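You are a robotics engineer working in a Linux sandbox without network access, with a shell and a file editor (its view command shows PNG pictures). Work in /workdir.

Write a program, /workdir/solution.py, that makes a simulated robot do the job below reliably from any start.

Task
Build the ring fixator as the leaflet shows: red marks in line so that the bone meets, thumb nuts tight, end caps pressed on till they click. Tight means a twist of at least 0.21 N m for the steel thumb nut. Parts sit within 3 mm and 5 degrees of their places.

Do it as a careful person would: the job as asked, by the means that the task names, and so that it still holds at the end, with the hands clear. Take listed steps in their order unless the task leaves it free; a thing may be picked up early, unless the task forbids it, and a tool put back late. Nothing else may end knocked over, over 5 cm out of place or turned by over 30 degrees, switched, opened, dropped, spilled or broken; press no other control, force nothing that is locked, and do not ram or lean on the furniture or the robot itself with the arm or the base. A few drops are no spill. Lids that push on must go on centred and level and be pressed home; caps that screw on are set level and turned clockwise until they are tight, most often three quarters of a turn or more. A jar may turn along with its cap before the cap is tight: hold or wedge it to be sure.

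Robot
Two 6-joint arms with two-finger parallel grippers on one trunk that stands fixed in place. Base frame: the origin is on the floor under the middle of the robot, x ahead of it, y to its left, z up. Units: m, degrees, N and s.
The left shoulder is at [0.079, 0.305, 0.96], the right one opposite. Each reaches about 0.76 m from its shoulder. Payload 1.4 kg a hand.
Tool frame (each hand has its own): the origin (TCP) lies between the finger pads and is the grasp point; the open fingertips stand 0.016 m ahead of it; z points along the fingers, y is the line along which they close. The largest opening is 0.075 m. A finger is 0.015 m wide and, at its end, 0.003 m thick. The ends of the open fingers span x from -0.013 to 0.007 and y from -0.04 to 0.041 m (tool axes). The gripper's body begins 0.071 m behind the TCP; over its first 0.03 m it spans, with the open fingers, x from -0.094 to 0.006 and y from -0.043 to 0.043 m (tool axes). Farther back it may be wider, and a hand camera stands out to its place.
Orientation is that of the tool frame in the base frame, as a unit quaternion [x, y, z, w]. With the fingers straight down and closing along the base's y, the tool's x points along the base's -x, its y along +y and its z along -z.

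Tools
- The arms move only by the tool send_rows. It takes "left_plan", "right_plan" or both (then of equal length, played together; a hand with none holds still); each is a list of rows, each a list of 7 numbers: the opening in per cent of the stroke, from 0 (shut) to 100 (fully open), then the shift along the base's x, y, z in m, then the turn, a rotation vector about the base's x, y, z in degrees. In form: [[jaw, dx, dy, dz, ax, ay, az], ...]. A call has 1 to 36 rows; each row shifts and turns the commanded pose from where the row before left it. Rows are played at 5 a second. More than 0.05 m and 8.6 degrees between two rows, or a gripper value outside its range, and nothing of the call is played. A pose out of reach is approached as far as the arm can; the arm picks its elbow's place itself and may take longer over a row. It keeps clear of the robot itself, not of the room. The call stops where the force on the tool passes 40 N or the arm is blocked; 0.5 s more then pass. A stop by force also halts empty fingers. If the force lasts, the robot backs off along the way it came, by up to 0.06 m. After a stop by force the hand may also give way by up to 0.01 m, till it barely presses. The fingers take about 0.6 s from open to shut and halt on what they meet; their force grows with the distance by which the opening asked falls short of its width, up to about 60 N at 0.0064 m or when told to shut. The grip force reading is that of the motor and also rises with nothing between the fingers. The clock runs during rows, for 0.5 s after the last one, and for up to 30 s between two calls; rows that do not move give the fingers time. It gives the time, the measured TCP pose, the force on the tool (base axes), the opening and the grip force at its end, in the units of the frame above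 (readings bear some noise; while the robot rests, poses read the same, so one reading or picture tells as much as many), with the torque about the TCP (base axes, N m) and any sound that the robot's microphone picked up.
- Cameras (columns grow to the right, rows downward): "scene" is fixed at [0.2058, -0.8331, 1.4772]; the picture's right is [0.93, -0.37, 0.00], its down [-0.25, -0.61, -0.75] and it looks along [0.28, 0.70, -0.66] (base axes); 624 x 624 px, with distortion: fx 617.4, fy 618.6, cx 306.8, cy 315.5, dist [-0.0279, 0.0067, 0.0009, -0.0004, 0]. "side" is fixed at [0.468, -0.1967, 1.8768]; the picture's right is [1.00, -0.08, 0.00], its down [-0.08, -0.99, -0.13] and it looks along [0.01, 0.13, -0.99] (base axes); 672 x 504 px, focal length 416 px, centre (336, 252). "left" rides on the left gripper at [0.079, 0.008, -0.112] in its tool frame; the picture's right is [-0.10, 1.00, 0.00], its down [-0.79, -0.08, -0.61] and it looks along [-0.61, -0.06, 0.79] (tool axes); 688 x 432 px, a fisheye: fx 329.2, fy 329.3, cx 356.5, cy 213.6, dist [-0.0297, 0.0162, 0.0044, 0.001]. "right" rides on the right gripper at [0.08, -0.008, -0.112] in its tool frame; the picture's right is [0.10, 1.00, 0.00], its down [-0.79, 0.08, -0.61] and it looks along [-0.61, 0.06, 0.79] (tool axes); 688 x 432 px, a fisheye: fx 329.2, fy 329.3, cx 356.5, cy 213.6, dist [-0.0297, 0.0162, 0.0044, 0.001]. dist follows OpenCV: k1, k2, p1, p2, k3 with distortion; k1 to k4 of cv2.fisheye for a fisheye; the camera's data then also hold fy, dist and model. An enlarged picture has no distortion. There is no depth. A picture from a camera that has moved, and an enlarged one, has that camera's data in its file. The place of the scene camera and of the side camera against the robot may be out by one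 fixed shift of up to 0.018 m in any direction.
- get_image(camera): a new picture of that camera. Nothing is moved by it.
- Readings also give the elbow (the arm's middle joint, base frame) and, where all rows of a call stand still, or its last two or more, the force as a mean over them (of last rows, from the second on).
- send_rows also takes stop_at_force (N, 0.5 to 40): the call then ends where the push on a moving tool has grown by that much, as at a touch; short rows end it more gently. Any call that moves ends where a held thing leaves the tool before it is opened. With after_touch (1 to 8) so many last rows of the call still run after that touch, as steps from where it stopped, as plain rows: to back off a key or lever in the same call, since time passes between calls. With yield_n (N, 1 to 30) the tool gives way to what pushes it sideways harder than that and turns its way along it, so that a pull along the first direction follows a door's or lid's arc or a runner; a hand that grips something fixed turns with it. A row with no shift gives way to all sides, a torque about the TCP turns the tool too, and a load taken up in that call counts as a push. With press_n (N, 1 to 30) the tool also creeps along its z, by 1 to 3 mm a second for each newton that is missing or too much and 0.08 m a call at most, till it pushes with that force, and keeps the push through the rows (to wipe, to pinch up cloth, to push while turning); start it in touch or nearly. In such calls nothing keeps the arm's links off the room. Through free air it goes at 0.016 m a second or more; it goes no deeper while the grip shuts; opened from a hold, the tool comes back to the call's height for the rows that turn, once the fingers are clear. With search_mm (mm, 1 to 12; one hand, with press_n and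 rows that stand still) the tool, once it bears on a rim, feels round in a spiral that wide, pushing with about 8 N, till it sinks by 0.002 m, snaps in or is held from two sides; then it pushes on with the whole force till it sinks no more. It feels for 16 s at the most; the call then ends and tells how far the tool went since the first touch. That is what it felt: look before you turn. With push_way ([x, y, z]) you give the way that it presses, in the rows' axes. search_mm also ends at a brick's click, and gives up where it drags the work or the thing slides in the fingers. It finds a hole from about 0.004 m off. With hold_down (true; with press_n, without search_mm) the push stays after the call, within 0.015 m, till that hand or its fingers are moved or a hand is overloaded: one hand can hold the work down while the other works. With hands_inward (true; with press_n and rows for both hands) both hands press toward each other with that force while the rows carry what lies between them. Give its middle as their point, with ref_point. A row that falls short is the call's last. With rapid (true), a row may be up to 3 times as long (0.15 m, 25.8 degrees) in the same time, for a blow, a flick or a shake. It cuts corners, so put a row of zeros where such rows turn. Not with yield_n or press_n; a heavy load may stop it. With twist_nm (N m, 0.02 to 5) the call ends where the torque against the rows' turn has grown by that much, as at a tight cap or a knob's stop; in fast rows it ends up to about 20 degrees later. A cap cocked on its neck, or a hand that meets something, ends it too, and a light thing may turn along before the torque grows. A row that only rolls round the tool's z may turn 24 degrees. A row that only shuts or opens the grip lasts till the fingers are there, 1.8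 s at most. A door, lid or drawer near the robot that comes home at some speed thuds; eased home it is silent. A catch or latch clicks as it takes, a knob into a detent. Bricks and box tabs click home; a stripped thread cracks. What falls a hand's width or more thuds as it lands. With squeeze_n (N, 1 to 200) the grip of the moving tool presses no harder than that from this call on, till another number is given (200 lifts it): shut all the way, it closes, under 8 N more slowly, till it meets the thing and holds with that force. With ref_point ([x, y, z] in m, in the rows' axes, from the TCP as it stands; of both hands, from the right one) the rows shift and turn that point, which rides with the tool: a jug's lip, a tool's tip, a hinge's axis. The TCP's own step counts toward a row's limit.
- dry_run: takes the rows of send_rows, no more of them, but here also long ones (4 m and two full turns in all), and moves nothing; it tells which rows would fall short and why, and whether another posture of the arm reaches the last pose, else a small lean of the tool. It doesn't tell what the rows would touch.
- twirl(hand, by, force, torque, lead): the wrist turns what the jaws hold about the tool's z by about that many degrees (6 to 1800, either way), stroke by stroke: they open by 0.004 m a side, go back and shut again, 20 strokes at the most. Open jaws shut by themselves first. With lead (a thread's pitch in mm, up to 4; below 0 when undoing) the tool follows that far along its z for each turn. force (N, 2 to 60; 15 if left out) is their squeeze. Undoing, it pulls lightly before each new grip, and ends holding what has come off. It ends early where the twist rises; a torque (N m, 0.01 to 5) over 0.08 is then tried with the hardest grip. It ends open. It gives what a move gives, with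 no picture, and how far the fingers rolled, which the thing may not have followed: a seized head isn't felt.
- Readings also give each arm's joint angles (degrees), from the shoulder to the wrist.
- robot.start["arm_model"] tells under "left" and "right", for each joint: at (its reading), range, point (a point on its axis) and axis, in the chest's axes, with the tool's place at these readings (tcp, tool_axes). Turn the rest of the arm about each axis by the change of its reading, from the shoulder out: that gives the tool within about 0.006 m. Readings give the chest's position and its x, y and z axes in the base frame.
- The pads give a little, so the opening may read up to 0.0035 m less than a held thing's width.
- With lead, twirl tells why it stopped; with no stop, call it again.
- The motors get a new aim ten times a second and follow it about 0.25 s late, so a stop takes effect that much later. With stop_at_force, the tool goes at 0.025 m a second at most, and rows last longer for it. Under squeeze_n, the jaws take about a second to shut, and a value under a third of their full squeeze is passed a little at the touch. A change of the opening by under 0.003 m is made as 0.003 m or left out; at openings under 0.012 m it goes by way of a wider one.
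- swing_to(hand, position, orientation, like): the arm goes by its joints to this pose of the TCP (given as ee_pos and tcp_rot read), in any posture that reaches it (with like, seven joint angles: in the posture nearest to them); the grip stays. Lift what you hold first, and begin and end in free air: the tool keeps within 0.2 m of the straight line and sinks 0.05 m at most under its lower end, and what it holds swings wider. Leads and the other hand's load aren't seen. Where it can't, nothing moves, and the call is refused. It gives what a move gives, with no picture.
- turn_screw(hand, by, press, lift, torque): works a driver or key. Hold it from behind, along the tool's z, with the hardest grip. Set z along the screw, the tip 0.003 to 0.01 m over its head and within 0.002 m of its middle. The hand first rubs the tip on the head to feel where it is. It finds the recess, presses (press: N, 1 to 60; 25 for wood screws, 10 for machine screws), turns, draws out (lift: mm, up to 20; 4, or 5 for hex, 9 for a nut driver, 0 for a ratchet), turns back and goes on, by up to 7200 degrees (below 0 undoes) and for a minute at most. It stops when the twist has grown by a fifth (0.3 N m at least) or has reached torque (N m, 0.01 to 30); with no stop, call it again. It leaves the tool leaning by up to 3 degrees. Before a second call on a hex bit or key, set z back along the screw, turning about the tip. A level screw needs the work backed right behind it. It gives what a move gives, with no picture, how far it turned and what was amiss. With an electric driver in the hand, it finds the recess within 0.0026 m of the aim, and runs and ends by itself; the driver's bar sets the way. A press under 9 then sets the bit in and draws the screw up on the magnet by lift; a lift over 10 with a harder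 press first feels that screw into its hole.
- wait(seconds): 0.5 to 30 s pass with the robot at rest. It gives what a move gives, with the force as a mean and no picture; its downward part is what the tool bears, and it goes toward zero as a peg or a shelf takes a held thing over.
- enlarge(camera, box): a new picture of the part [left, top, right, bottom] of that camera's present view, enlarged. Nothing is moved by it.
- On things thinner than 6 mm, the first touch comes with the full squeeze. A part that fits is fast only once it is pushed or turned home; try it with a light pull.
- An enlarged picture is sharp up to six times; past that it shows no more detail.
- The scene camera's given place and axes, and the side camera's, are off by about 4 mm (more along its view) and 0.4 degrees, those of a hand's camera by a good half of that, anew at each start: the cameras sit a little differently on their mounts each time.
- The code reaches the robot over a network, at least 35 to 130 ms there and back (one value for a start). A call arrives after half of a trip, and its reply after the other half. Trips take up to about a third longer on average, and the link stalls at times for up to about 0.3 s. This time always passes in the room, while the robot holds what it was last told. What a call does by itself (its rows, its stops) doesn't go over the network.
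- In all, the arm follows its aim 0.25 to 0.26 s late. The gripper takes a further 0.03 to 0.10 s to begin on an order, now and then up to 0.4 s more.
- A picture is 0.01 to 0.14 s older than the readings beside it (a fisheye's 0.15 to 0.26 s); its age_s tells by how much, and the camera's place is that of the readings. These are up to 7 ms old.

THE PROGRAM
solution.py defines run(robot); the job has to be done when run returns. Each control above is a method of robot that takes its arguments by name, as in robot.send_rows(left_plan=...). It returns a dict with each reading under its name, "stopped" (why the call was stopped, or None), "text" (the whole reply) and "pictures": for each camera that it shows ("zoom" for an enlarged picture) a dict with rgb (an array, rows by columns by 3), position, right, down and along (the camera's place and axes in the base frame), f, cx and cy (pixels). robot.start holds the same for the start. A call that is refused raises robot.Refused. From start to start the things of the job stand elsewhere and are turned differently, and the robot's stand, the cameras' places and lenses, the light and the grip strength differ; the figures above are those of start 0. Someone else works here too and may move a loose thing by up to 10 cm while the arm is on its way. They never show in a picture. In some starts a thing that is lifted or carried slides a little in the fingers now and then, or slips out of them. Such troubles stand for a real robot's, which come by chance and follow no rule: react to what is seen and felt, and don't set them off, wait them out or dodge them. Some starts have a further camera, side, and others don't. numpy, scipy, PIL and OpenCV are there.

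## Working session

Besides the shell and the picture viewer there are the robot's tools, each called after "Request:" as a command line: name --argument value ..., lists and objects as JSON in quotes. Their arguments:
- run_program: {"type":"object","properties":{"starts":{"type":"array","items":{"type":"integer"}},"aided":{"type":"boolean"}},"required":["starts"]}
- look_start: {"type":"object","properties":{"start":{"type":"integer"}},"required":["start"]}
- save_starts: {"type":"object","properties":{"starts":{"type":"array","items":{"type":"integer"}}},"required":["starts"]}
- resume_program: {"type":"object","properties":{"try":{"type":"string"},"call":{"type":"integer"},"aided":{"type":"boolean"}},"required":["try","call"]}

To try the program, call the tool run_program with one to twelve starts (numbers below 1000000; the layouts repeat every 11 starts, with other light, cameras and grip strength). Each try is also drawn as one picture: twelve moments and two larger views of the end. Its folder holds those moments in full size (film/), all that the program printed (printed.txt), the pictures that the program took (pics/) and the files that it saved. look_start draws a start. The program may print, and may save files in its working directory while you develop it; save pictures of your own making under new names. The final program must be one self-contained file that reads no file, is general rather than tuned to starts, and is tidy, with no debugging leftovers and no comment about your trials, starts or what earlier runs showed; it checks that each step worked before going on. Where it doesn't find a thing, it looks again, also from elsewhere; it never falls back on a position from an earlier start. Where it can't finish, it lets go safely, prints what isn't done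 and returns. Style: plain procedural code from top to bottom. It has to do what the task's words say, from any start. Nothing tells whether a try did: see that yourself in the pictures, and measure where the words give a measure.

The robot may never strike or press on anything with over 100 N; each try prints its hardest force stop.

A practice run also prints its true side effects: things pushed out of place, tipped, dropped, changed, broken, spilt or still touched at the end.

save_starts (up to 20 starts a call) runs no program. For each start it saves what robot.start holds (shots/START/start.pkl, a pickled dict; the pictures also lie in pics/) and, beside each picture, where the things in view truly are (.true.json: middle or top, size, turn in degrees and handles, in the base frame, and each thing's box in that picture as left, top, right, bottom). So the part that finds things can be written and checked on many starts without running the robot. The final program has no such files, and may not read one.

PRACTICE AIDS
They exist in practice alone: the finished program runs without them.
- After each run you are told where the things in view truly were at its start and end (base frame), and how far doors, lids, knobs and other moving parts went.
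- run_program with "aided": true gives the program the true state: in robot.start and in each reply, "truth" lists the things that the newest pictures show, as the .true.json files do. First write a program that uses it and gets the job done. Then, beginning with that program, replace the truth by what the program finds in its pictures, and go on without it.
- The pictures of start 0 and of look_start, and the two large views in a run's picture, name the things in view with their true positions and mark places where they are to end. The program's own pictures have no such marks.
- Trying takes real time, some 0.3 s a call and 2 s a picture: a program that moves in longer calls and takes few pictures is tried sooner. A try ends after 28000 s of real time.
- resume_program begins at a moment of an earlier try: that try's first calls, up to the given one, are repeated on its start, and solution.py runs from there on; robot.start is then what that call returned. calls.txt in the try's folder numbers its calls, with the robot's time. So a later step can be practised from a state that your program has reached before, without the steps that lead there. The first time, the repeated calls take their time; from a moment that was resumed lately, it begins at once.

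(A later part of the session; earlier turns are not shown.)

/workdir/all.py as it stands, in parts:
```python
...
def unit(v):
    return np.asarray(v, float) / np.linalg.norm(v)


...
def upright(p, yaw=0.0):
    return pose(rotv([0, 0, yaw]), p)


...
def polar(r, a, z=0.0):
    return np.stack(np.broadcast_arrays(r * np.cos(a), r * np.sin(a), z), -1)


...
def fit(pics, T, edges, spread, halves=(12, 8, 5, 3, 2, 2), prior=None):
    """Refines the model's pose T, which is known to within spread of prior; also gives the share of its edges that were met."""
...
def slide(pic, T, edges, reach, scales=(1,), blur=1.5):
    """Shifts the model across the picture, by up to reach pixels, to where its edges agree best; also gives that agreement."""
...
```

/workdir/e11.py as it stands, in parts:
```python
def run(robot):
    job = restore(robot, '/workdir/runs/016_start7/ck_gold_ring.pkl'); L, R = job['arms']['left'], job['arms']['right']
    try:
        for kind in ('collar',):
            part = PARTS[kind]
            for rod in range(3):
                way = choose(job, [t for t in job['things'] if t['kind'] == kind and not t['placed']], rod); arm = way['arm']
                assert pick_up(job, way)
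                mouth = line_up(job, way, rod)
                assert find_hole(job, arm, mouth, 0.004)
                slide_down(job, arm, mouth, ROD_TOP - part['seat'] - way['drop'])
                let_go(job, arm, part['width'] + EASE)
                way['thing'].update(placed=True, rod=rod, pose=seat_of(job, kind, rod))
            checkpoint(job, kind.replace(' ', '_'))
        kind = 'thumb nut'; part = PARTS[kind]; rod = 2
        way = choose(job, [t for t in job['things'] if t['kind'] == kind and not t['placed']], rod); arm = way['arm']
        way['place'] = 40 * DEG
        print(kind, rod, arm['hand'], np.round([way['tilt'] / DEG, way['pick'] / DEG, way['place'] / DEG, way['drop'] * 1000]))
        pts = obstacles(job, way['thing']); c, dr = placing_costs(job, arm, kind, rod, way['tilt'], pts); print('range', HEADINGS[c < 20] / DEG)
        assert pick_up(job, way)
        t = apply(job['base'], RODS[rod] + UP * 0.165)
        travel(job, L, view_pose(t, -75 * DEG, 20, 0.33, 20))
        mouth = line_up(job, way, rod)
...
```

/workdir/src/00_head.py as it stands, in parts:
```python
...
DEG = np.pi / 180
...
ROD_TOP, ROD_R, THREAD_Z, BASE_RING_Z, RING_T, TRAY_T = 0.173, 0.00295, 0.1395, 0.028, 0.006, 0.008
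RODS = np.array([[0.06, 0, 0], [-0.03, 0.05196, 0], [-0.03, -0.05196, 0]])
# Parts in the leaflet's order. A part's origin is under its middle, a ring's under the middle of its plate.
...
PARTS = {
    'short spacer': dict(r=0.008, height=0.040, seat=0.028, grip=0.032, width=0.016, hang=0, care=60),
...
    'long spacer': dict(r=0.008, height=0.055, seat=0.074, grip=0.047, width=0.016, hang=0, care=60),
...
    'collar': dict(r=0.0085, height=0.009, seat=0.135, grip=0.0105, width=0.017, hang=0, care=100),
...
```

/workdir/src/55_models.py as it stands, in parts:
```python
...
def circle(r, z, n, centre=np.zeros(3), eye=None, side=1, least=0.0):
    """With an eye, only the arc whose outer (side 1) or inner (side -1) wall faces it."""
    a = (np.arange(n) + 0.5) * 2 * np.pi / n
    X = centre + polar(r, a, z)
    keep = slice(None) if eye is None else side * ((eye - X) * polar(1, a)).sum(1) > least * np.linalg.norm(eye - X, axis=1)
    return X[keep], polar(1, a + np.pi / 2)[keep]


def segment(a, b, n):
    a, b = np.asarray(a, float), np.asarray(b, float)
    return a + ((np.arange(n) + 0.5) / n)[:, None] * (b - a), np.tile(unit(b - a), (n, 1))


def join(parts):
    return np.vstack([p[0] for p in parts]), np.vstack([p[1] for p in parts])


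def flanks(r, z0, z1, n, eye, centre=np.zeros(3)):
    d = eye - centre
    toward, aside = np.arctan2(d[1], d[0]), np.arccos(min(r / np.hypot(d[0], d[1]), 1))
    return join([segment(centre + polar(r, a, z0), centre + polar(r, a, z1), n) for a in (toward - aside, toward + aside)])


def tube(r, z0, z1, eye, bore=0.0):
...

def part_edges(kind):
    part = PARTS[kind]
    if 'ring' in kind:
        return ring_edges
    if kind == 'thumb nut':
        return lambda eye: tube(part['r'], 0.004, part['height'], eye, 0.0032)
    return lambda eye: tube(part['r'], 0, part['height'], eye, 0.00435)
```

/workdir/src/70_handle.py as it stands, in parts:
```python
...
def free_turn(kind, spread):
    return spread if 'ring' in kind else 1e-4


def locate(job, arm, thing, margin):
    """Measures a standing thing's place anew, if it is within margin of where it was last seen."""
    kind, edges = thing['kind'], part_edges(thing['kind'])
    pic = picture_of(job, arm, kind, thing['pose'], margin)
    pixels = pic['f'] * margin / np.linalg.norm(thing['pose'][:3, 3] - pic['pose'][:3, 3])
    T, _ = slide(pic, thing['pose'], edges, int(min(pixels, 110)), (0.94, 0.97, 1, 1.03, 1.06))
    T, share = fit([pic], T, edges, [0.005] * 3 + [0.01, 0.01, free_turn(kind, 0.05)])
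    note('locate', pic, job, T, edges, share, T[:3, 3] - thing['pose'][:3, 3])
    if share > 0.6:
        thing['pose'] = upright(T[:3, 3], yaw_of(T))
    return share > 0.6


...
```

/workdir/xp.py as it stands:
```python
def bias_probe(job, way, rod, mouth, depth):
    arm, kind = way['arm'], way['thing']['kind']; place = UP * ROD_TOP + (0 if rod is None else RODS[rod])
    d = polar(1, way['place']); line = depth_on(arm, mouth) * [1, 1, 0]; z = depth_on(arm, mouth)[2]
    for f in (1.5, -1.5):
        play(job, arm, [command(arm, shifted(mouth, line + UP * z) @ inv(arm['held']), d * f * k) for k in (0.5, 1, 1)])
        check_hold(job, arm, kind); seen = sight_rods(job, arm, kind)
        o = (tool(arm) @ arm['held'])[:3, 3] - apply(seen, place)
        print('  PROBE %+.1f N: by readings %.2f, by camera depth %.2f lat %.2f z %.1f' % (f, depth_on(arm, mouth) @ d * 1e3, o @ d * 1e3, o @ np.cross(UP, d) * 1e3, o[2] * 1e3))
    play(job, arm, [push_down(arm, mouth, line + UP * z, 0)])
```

View /workdir/tmp/m.png

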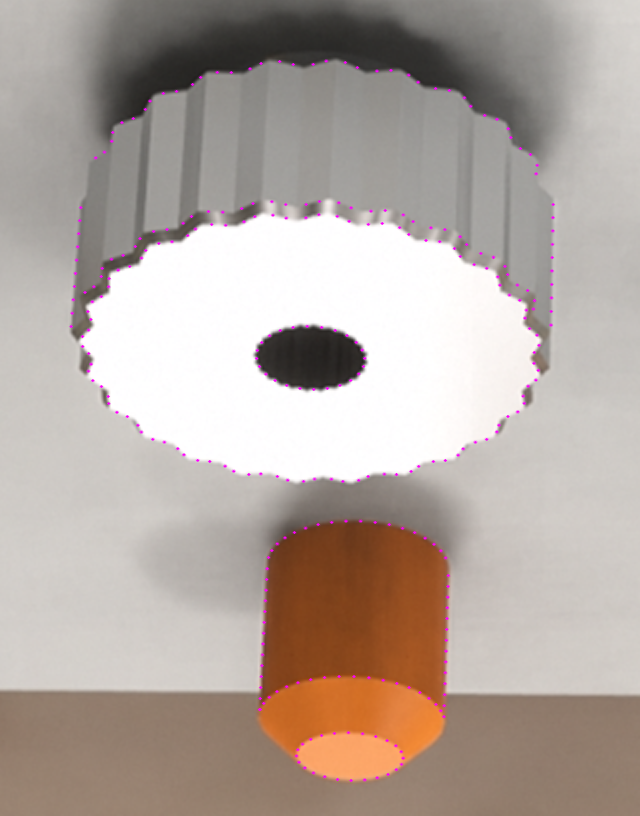

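```bash
cd /workdir && python3 - <<'EOF'
s=open('src/55_models.py').read()
a=s.index("def part_edges(")
s=s[:a]+'''def knurl(r, z, eye=None):
    """The zigzag round a thumb nut; with an eye, only its near side."""
    corners = polar(r * np.where(np.arange(49) % 2, 0.946, 1), np.arange(49) * np.pi / 24, z)
    X, along = join([segment(a, b, 2) for a, b in zip(corners, corners[1:])])
    keep = slice(None) if eye is None else X @ unit(eye * [1, 1, 0]) > 0.3 * r
    return X[keep], along[keep]


def nut_edges(eye):
    toward, aside = np.arctan2(eye[1], eye[0]), np.arccos(min(0.014 / np.hypot(eye[0], eye[1]), 1))
    teeth = [np.round((toward + side * aside) / TOOTH) * TOOTH for side in (-1, 1)]
    parts = [knurl(0.014, 0.0055, eye), knurl(0.014, 0.0145, eye)] + [segment(polar(0.014, a, 0.0055), polar(0.014, a, 0.0145), 12) for a in teeth]
    if eye[2] > 0.015 + 0.06 * np.linalg.norm(eye):
        parts += [knurl(0.0135, 0.015), circle(0.00316, 0.015, 24)]
    return join(parts)


def cap_edges(eye):
    return join([flanks(0.007, 0, 0.013, 14, eye), circle(0.007, 0, 40, eye=eye), circle(0.007, 0.013, 40, eye=eye),
                 circle(0.004, 0.016, 24, eye=None if eye[2] > 0.016 else eye)])


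def part_edges(kind):
    part = PARTS[kind]
    special = {'blue ring': ring_edges, 'gold ring': ring_edges, 'thumb nut': nut_edges, 'end cap': cap_edges}
    return special.get(kind, lambda eye: tube(part['r'], 0, part['height'], eye, 0.00435))
'''
open('src/55_models.py','w').write(s)
s=open('src/00_head.py').read()
s=s.replace("RODS = np.array","TOOTH = 15 * DEG\nRODS = np.array")
open('src/00_head.py','w').write(s)
s=open('src/70_handle.py').read()
s=s.replace("    return spread if 'ring' in kind else 1e-4","    return spread if 'ring' in kind or kind == 'thumb nut' else 1e-4")
s=s.replace('''    T, _ = slide(pic, thing['pose'], edges, int(min(pixels, 110)), (0.94, 0.97, 1, 1.03, 1.06))
''','''    starts = [thing['pose'] @ upright([0, 0, 0], k * TOOTH / 4) for k in range(4 if kind == 'thumb nut' else 1)]
    T, _ = max((slide(pic, T, edges, int(min(pixels, 110)), (0.94, 0.96, 0.98, 1, 1.02, 1.04, 1.06)) for T in starts), key=lambda found: found[1])
''')
s=s.replace("T, share = fit([pic], T, edges, [0.005] * 3 + [0.01, 0.01, free_turn(kind, 0.05)])","T, share = fit([pic], T, edges, [0.005] * 3 + [0.01, 0.01, free_turn(kind, 0.05)], (8, 5, 5, 3, 2, 2))")
open('src/70_handle.py','w').write(s)
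s=open('e11.py').read()
a=s.index("        for kind in ('collar',)"); b=s.index("        kind = 'thumb nut'")
s=(s[:a]+s[b:]).replace("runs/016_start7/ck_gold_ring","runs/017_start7/ck_collar")
open('e11.py','w').write(s)
EOF
python3 build.py dbg.py xp.py e11.py
```

```text
(no output)
```

Request:
resume_program --try "runs/017_start7" --call 373 --aided true

```text
start 7: the program ran to its end; ended at 637 s after 29 calls; force stops 0; side effects: fix nut0 is still touched; picture: runs/018_start7/film.png
truly, at the start (base frame, m): fixator base middle [0.483, -0.05, 0.826], turned -90.0 degrees; blue fixator ring middle [0.531, 0.146, 0.788], turned -6.0 degrees; gold fixator ring middle [0.464, -0.254, 0.786], turned -178.0 degrees; long spacer middle [0.471, 0.331, 0.775], turned -98.0 degrees; short spacer middle [0.478, 0.386, 0.768], turned -98.0 degrees; steel collar middle [0.501, -0.403, 0.752], turned -81.0 degrees; long spacer middle [0.525, 0.324, 0.775], turned -98.0 degrees; short spacer middle [0.533, 0.378, 0.768], turned -98.0 degrees; steel collar middle [0.555, -0.394, 0.752], turned -81.0 degrees; long spacer middle [0.58, 0.316, 0.775], turned -98.0 degrees; short spacer middle [0.587, 0.371, 0.768], turned -98.0 degrees; steel collar middle [0.61, -0.386, 0.752], turned -81.0 degrees; steel thumb nut middle [0.509, -0.452, 0.755], turned -81.0 degrees; end cap middle [0.517, -0.502, 0.756], turned -81.0 degrees; steel thumb nut middle [0.563, -0.444, 0.755], turned -81.0 degrees; end cap middle [0.571, -0.493, 0.756], turned -81.0 degrees
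truly, at the end (base frame, m): fixator base middle [0.483, -0.05, 0.826], turned -90.0 degrees; blue fixator ring middle [0.483, -0.05, 0.816], turned -89.0 degrees; gold fixator ring middle [0.483, -0.05, 0.875], turned -90.0 degrees; long spacer middle [0.543, -0.05, 0.841], turned -70.0 degrees; short spacer middle [0.543, -0.051, 0.788], turned -82.0 degrees; steel collar middle [0.542, -0.05, 0.879], turned 36.0 degrees; long spacer middle [0.453, 0.001, 0.841], turned -89.0 degrees; short spacer middle [0.452, 0.002, 0.788], turned -72.0 degrees; steel collar middle [0.453, 0.002, 0.879], turned 12.0 degrees; long spacer middle [0.453, -0.103, 0.841], turned -87.0 degrees; short spacer middle [0.453, -0.102, 0.788], turned -94.0 degrees; steel collar middle [0.453, -0.102, 0.879], turned -39.0 degrees; steel thumb nut middle [0.458, -0.098, 0.925], turned -23.0 degrees; end cap middle [0.517, -0.502, 0.756], turned -81.0 degrees; steel thumb nut middle [0.563, -0.444, 0.755], turned -81.0 degrees; end cap middle [0.571, -0.493, 0.756], turned -81.0 degrees
thumb nut 2 right [ 35. -90.  40.   0.]
range [-54. -51. -48. -45. -42. -39. -36. -33. -30. -27. -24. -21. -18. -15. -12.  -9.  -6.  -3.   0.   3.   6.   9.  12.  15.  18.  21.  24.  27.  30.  33.  36.  39.  42.  45.  48.  51.  54.  57.  60.
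  63.  66.  69.  72.  75.  78.  81.  84.  87.  90.  93.  96.  99. 102. 105. 108.]
  375_locate share 0.96 d [-0.1 -1.6  2.3] 
  378_locate share 0.98 d [-0.1 -0.6 -0.3] 
  opening 0.0266 grip point [-0.1  0.   9.8]
  383_hold share 0.92 d [0.3 1.5 0.1] [-0.3  0.1  0.7]
  386_rods share 0.83 d [ 1.5  3.2 -1. ] 
  off [-0.8  3.4  4.7] mm [ 0.2 -0.1 -0. ] deg
  388_rods share 0.96 d [-0.4 -0.1  0.2] 
  off [-0.  -4.1  3.5] mm [-0.1 -0.   0.1] deg
  390_rods share 0.74 d [ 1.2  3.1 -1.1] 
  off [-0.5  3.1  5.3] mm [ 0.2 -0.1 -0. ] deg
checkpoint nut call 390 clock 625.8
pressed [0.2 0.6 0.1] F [-2.  -1.5  2.1] Tq [ 0.   -0.05 -0.01] op 26.4
pressed 3 [ 0.3  0.1 -0. ] F [-0.4  0.1  2.9] Tq [-0.02  0.   -0.02] op 26.4
pressed 5 [ 0.1 -0.  -0.3] F [0.9 0.3 4.2] Tq [-0.01  0.    0.02] op 26.4
turned [-1.6 -0.8 -0.1] mm [  0.    0.7 -24.2] deg F [-0.2 -1.2  3. ] Tq [0.03 0.   0.06] op 26.4
turned [-2.8  0.6 -0. ] mm [ -0.3   0.4 -47.9] deg F [-0.8 -1.4  2.2] Tq [-0.02 -0.03  0.01] op 26.4
turned [-3.6  2.1  0.3] mm [  0.2   0.8 -72.2] deg F [ 0.  -1.6  1.5] Tq [ 0.01 -0.03  0.01] op 26.4
pulled [4.  0.9 5.4] F [-0.3 -1.5 -0.2] Tq [-0.04  0.    0.  ] op 26.4
```

```bash
cd /workdir && ls && wc -l src/*.py && cat src/00_head.py src/10_geom.py src/20_kin.py src/30_cam.py
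```

```text
all.py
build.py
cam.py
d.py
dbg.py
dev.py
dims.py
e1.py
e10.py
e11.py
e2.py
e3.py
e4.py
e5.py
e6.py
e7.py
e8.py
e9.py
kin.py
models.py
mont.py
old
pics
runs
shots
solution.py
src
start0
t1.py
t10.py
t11.py
t12.py
t13.py
t14.py
t15.py
t16.py
t17.py
t18.py
t19.py
t2.py
t20.py
t21.py
t22.py
t23.py
t24.py
t25.py
t26.py
t3.py
t4.py
t5.py
t6.py
t7.py
t8.py
t9.py
tmp
vis.py
xlib.py
xp.py
   52 src/00_head.py
   76 src/10_geom.py
  111 src/20_kin.py
   84 src/30_cam.py
  114 src/40_move.py
  125 src/50_plan.py
   88 src/55_models.py
  101 src/60_vis.py
  109 src/65_find.py
  170 src/70_handle.py
 1030 total
"""Builds the ring fixator: spacers, rings, collars, thumb nuts and end caps, in the leaflet's order."""
import cv2
import numpy as np
from scipy.optimize import least_squares
from scipy.spatial import ConvexHull
from scipy.spatial.transform import Rotation

DEG = np.pi / 180
UP = np.array([0.0, 0.0, 1.0])

# The arms' build (m, radians).
SHOULDER_OUT, UPPER_ARM, FOREARM, WRIST_LINK = 0.0203, 0.264, 0.252, 0.074
ELBOW_STRAIGHT = 13.65 * DEG
WRIST_TO_TCP = np.array([0.044, 0.0, 0.1664])
JOINT_RANGE = np.array([[-140, -85, 22, -87, -87, -117], [140, 115, 172, 87, 87, 117]]) * DEG
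STIFFNESS = np.array([80.0, 80, 80, 10, 10, 10])
TRIM_LIMIT = np.array([0.6, 1.2, 1.5, 2.5, 1.5, 1.5]) * DEG
STROKE = OPEN = 0.075
GRIP_POINT = np.array([0.0, 0.0, 0.009])
# Cuts through a finger: z, x of its slanted edge and thickness, in the tool's axes.
FINGER_CUTS = ((0.016, -0.007, 0.0025), (0.0, -0.0205, 0.005), (-0.012, -0.031, 0.007), (-0.024, -0.041, 0.0125),
               (-0.035, -0.05, 0.017), (-0.045, -0.067, 0.021), (-0.058, -0.095, 0.028))
# What is to be expected of the readings' errors: joint offsets, joint give per N m, the arm's footing, the camera's, and
# the slack in the first joint.
ERROR_MEAN = np.r_[np.zeros(6), np.array([0, 0.03, 0.11, 0.25, 0.3, 0.25]) * DEG, np.zeros(12), 0.11 * DEG]
ERROR_SPREAD = np.r_[np.array([0.5, 0.5, 0.6, 2.5, 1.5, 2.5]) * DEG, np.array([0.01, 0.04, 0.06, 0.15, 0.3, 0.3]) * DEG,
                     np.full(3, 0.01), np.full(3, 0.003), np.full(3, 0.0025), np.full(3, 0.0045), 0.04 * DEG]

# The fixator. Its own axes: origin under the middle of the base plate, the red mark toward -x.
TABLE_GUESS = 0.74
ROD_TOP, ROD_R, THREAD_Z, BASE_RING_Z, RING_T, TRAY_T = 0.173, 0.00295, 0.1395, 0.028, 0.006, 0.008
TOOTH = 15 * DEG
RODS = np.array([[0.06, 0, 0], [-0.03, 0.05196, 0], [-0.03, -0.05196, 0]])
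# Parts in the leaflet's order. A part's origin is under its middle, a ring's under the middle of its plate.
# seat: the origin's height on the fixator; grip: height and width at which it is held; hang: how far it reaches below its origin.
PARTS = {
    'short spacer': dict(r=0.008, height=0.040, seat=0.028, grip=0.032, width=0.016, hang=0, care=60),
    'blue ring': dict(r=0.07, height=0.035, seat=0.068, grip=0.027, width=0.024, hang=0.028, care=400, weight=0.9, bolts=(30, 90, 210, 270)),
    'long spacer': dict(r=0.008, height=0.055, seat=0.074, grip=0.047, width=0.016, hang=0, care=60),
    'gold ring': dict(r=0.07, height=0.041, seat=0.129, grip=0.028, width=0.03, hang=0.033, care=400, weight=1.0, bolts=(90, 150, 270, 330)),
    'collar': dict(r=0.0085, height=0.009, seat=0.135, grip=0.0105, width=0.017, hang=0, care=100),
    'thumb nut': dict(r=0.014, height=0.015, seat=0.144, grip=0.013, width=0.028, hang=0, care=1e5),
    'end cap': dict(r=0.007, height=0.016, seat=0.161, grip=0.0135, width=0.014, hang=0, care=1e5),
}
# Looks at the base: heading off the arm's own, steepness, distance, angle below the fingers, roll (degrees and m).
CALIBRATION_VIEWS = ((0, 52, 0.33, 14, 0), (30, 48, 0.28, 12, 20), (55, 45, 0.27, 16, -15), (25, 28, 0.31, 20, 0),
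                     (0, 22, 0.33, 20, 0), (-25, 28, 0.31, 20, 0), (-55, 45, 0.27, 16, 15), (-30, 48, 0.28, 12, -20),
                     (0, 62, 0.29, 10, 0), (0, 35, 0.42, 14, 0))


class Unfinished(Exception):
    """The job cannot go on."""


# ---------------------------------------------------------------- geometry

def rotv(v):
    return cv2.Rodrigues(np.asarray(v, float))[0]


def logr(R):
    return Rotation.from_matrix(R).as_rotvec()


def unit(v):
    return np.asarray(v, float) / np.linalg.norm(v)


def pose(R, p):
    T = np.eye(4)
    T[:3, :3], T[:3, 3] = R, p
    return T


def upright(p, yaw=0.0):
    return pose(rotv([0, 0, yaw]), p)


def twist(x):
    return pose(rotv(x[3:]), x[:3])


def untwist(T):
    return np.r_[T[:3, 3], logr(T[:3, :3])]


def inv(T):
    return pose(T[:3, :3].T, -T[:3, :3].T @ T[:3, 3])


def apply(T, X):
    return np.asarray(X, float) @ T[:3, :3].T + T[:3, 3]


def shifted(T, d):
    return pose(T[:3, :3], T[:3, 3] + d)


def yaw_of(T):
    return np.arctan2(T[1, 0], T[0, 0])


def wrap(a):
    return (a + np.pi) % (2 * np.pi) - np.pi


def polar(r, a, z=0.0):
    return np.stack(np.broadcast_arrays(r * np.cos(a), r * np.sin(a), z), -1)


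def turns(axis, a):
    """Rotation matrices about one of the three axes, for an angle or an array of angles."""
    a = np.asarray(a, float)
    R = np.zeros(a.shape + (3, 3))
    i, j = (axis + 1) % 3, (axis + 2) % 3
    R[..., axis, axis] = 1
    R[..., i, i] = R[..., j, j] = np.cos(a)
    R[..., j, i] = np.sin(a)
    R[..., i, j] = -np.sin(a)
    return R


def grip_pose(p, heading, tilt):
    """The tool's pose with its pads' grip point at p, the fingers swung by tilt from straight down toward heading."""
    R = turns(2, heading) @ turns(1, np.pi - tilt)
    T = np.zeros(R.shape[:-2] + (4, 4))
    T[..., :3, :3], T[..., :3, 3], T[..., 3, 3] = R, p - R @ GRIP_POINT, 1
    return T


# ---------------------------------------------------------------- the arms
# Joints are counted alike for both arms: heading, shoulder, elbow, wrist pitch, wrist yaw, roll.

def chain(arm, q):
    """The tool's pose for the joint angles q, with a point on each joint's axis and those axes."""
    H = turns(2, q[0])
    pitches = (q[1], q[1] + q[2] - ELBOW_STRAIGHT, q[1] + q[2] + q[3])
    points = [arm['root'], arm['root'] + H[:, 0] * SHOULDER_OUT]
    for length, pitch in zip((UPPER_ARM, FOREARM, WRIST_LINK), pitches):
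        points.append(points[-1] + H @ [length * np.sin(pitch), 0, length * np.cos(pitch)])
    W = H @ turns(1, pitches[2])
    R = W @ turns(0, q[4]) @ turns(2, q[5])
    axes = [UP, H[:, 1], H[:, 1], H[:, 1], W[:, 0], R[:, 2]]
    return pose(R, points[-1] + R @ WRIST_TO_TCP), np.array(points + points[-1:]), np.array(axes)


def fk(arm, q):
    return chain(arm, q)[0]


def ik(arm, T):
    """Joint angles for one pose or an array of poses; beyond reach the elbow comes out straight."""
    R = T[..., :3, :3]
    wrist = T[..., :3, 3] - R @ WRIST_TO_TCP - arm['root']
    heading = np.arctan2(wrist[..., 1], wrist[..., 0])
    R = turns(2, -heading) @ R
    pitch = np.arctan2(R[..., 0, 2], R[..., 2, 2]) % (2 * np.pi)
    out = np.hypot(wrist[..., 0], wrist[..., 1]) - SHOULDER_OUT - WRIST_LINK * np.sin(pitch)
    up = wrist[..., 2] - WRIST_LINK * np.cos(pitch)
    bend = np.arccos(np.clip((out ** 2 + up ** 2 - UPPER_ARM ** 2 - FOREARM ** 2) / (2 * UPPER_ARM * FOREARM), -1, 1))
    shoulder = np.arctan2(out, up) - np.arctan2(FOREARM * np.sin(bend), UPPER_ARM + FOREARM * np.cos(bend))
    elbow = bend + ELBOW_STRAIGHT
    return np.stack([heading, shoulder, elbow, pitch - shoulder - elbow, -np.arcsin(np.clip(R[..., 1, 2], -1, 1)),
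                     np.arctan2(R[..., 1, 0], R[..., 1, 1])], -1)


def leeway(arm, T):
    """How far (radians) the joint that is nearest to its limit stays from it at these poses."""
    q = ik(arm, T)
    return np.minimum(q - JOINT_RANGE[0], JOINT_RANGE[1] - q).min(-1)


def gravity(arm, q):
    """A rough measure (N m) of the weight that each joint bears."""
    T, points, axes = chain(arm, q)
    masses = ((points[1] + points[2]) / 2, 1.2, 1), ((points[2] + points[3]) / 2, 0.9, 2), (points[3], 0.4, 2), \
        (points[4], 0.4, 3), (apply(T, [-0.035, 0, -0.09]), 0.7, 5)
    load = np.zeros(6)
    for p, mass, last in masses:
        d = p - points[:last + 1]
        load[:last + 1] += 9.81 * mass * (axes[:last + 1, 1] * d[:, 0] - axes[:last + 1, 0] * d[:, 1])
    return load


def true_pose(arm, read):
    """Where the tool truly is when it reads so."""
    x, q = arm['errors'], ik(arm, read)
    q = q + x[:6] + x[6:12] * gravity(arm, q)
    q[0] += x[24] * arm['slack']
    return upright(arm['root']) @ twist(x[12:18]) @ upright(-arm['root']) @ fk(arm, q)


def read_for(arm, T):
    """The reading at which the tool truly is at T."""
    read, want = T, ik(arm, T)
    for _ in range(4):
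        read = fk(arm, ik(arm, read) + want - ik(arm, true_pose(arm, read)))
    return read


def mount(arm):
    """The hand camera's pose in the tool's axes."""
    return arm['mount'] @ twist(arm['errors'][18:24])


def tool(arm):
    return true_pose(arm, arm['read'])


def follow_slack(arm, read):
    """The first joint trails its motor: slack goes from -1 to 1 as the motor turns the other way."""
    heading = ik(arm, read)[0]
    arm['slack'] = np.clip(arm['slack'] - (heading - arm['heading']) / arm['errors'][24], -1, 1)
    arm['heading'] = heading


def take_readings(job, reply):
    for hand, arm in job['arms'].items():
        arm['read'] = pose(Rotation.from_quat(reply[hand + '_tcp_rot']).as_matrix(), reply[hand + '_ee_pos'])
        follow_slack(arm, arm['read'])
        arm['opening'] = reply[hand + '_opening']
        arm['force'] = np.array(reply[hand + '_force'])
        arm['torque'] = np.array(reply[hand + '_torque'])
    return reply


def new_job(robot):
    start = robot.start
    job = dict(robot=robot, arms={}, things=[], stands=[], base=None, table=TABLE_GUESS)
    for hand, side in (('left', 1), ('right', -1)):
        points = np.array(start['arm_model'][hand]['point']) @ start['chest axes'] + start['chest position']
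        job['arms'][hand] = dict(hand=hand, side=side, root=np.r_[points[0, :2], points[1, 2]], jaw=OPEN, held=None,
                                 errors=ERROR_MEAN.copy(), trim=np.zeros(6), weight=0.0, load_depth=0.0, doubt=0.035, slack=0.0, heading=0.0,
                                 lens=start['pictures'][hand])
    take_readings(job, start)
    for arm in job['arms'].values():
        arm['aim'] = arm['read']
        arm['mount'] = inv(arm['read']) @ camera_pose(arm['lens'])
    return job


# ---------------------------------------------------------------- cameras

def camera_pose(pic):
    u, _, v = np.linalg.svd(np.array([pic['right'], pic['down'], pic['along']], float).T)
    return pose(u @ v, pic['position'])


def to_pixels(pic, X):
    """X: points in the camera's axes."""
    x, y, z = X[..., 0], X[..., 1], X[..., 2]
    if pic.get('model') == 'fisheye':
        k = pic['dist']
        r = np.hypot(x, y) + 1e-12
        t = np.minimum(np.arctan2(r, z), 1.5)
        t2 = t * t
        s = t * (1 + t2 * (k[0] + t2 * (k[1] + t2 * (k[2] + t2 * k[3])))) / r
    else:
        s = 1 / np.maximum(z, 1e-3)
    return np.stack([pic['cx'] + pic['f'] * x * s, pic['cy'] + pic.get('fy', pic['f']) * y * s], -1)


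def project(pic, X):
    return to_pixels(pic, apply(inv(pic['pose']), X))


def inside(pic, uv, margin=2):
    height, width = pic['rgb'].shape[:2]
    return (uv[..., 0] > margin) & (uv[..., 1] > margin) & (uv[..., 0] < width - 1 - margin) & (uv[..., 1] < height - 1 - margin)


def sample(image, uv, border=cv2.BORDER_REPLICATE):
    flat = np.asarray(uv, np.float32).reshape(-1, 1, 2)
    values = [cv2.remap(image, flat[i:i + 30000], None, cv2.INTER_LINEAR, borderMode=border) for i in range(0, len(flat), 30000)]
    return np.concatenate(values).reshape(uv.shape[:-1] + image.shape[2:])


def gripper_blocks(opening):
    """The fingers, body, motor and camera as convex blocks: their corners in the tool's axes."""
    blocks = []
    for side in (-1, 1):
        cuts = [[[x, side * (opening / 2 + y), z] for x in (back, 0.006) for y in (0, thick)] for z, back, thick in FINGER_CUTS]
        blocks += [a + b for a, b in zip(cuts, cuts[1:])]
    wide = max(0.043, opening / 2 + 0.028)
    blocks.append([[x, y, z] for x in (-0.095, 0.008) for y in (-wide, wide) for z in (-0.058, -0.08)])
    blocks.append([polar(0.03, a, z) - [WRIST_TO_TCP[0], 0, 0] for a in np.arange(12) * np.pi / 6 for z in (-0.08, -0.21)])
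    return [np.array(b) for b in blocks]


def cover(pic, blocks):
    """Marks the blocks (corners in the base frame) as parts of the picture that show nothing of use."""
    for block in blocks:
        X = apply(inv(pic['pose']), block)
        X = X[X[:, 2] > 0.01]
        if len(X) > 2:
            between = (X[:, None] + X[None]).reshape(-1, 3) / 2
            cv2.fillConvexPoly(pic['covered'], cv2.convexHull(np.clip(to_pixels(pic, between), -9000, 9000).astype(np.int32)), 1)


def prepare(job, arm, pic):
    """Adds the camera's true pose, a smoothed copy and the part that grippers hide."""
    pic = dict(pic, read=camera_pose(pic) @ inv(arm['mount']))
    pic['tool'] = true_pose(arm, pic['read'])
    pic['pose'] = pic['tool'] @ mount(arm)
    pic['soft'] = cv2.GaussianBlur(np.sqrt(pic['rgb'].astype(np.float32) / 255 + 0.02), (0, 0), 0.8)
    pic['covered'] = np.zeros(pic['rgb'].shape[:2], np.uint8)
    cover(pic, [apply(pic['tool'], b) for b in gripper_blocks(arm['opening'])[:-1]])
    grow = 2 * int(pic['f'] * arm['doubt']) + 1
    pic['covered'] = cv2.dilate(pic['covered'], cv2.getStructuringElement(cv2.MORPH_ELLIPSE, (grow, grow)))
    return pic


def photo(job, arm, X=None, spare=12):
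    """A picture from the hand's camera: all of its view, or enlarged to the points X."""
    if X is None:
        return prepare(job, arm, job['robot'].get_image(camera=arm['hand'])['pictures'][arm['hand']])
    height, width = arm['lens']['rgb'].shape[:2]
    uv = to_pixels(arm['lens'], apply(inv(tool(arm) @ mount(arm)), X)).reshape(-1, 2)
    uv = np.clip(uv, 0, [width, height])
    half = int(np.clip(np.ptp(uv, axis=0).max() / 2 + spare, 58, height / 2))
    u, v = np.clip((uv.min(0) + uv.max(0)) / 2, half, [width - half, height - half]).astype(int).tolist()
    reply = job['robot'].enlarge(camera=arm['hand'], box=[u - half, v - half, u + half, v + half])
    return prepare(job, arm, reply['pictures']['zoom'])
```

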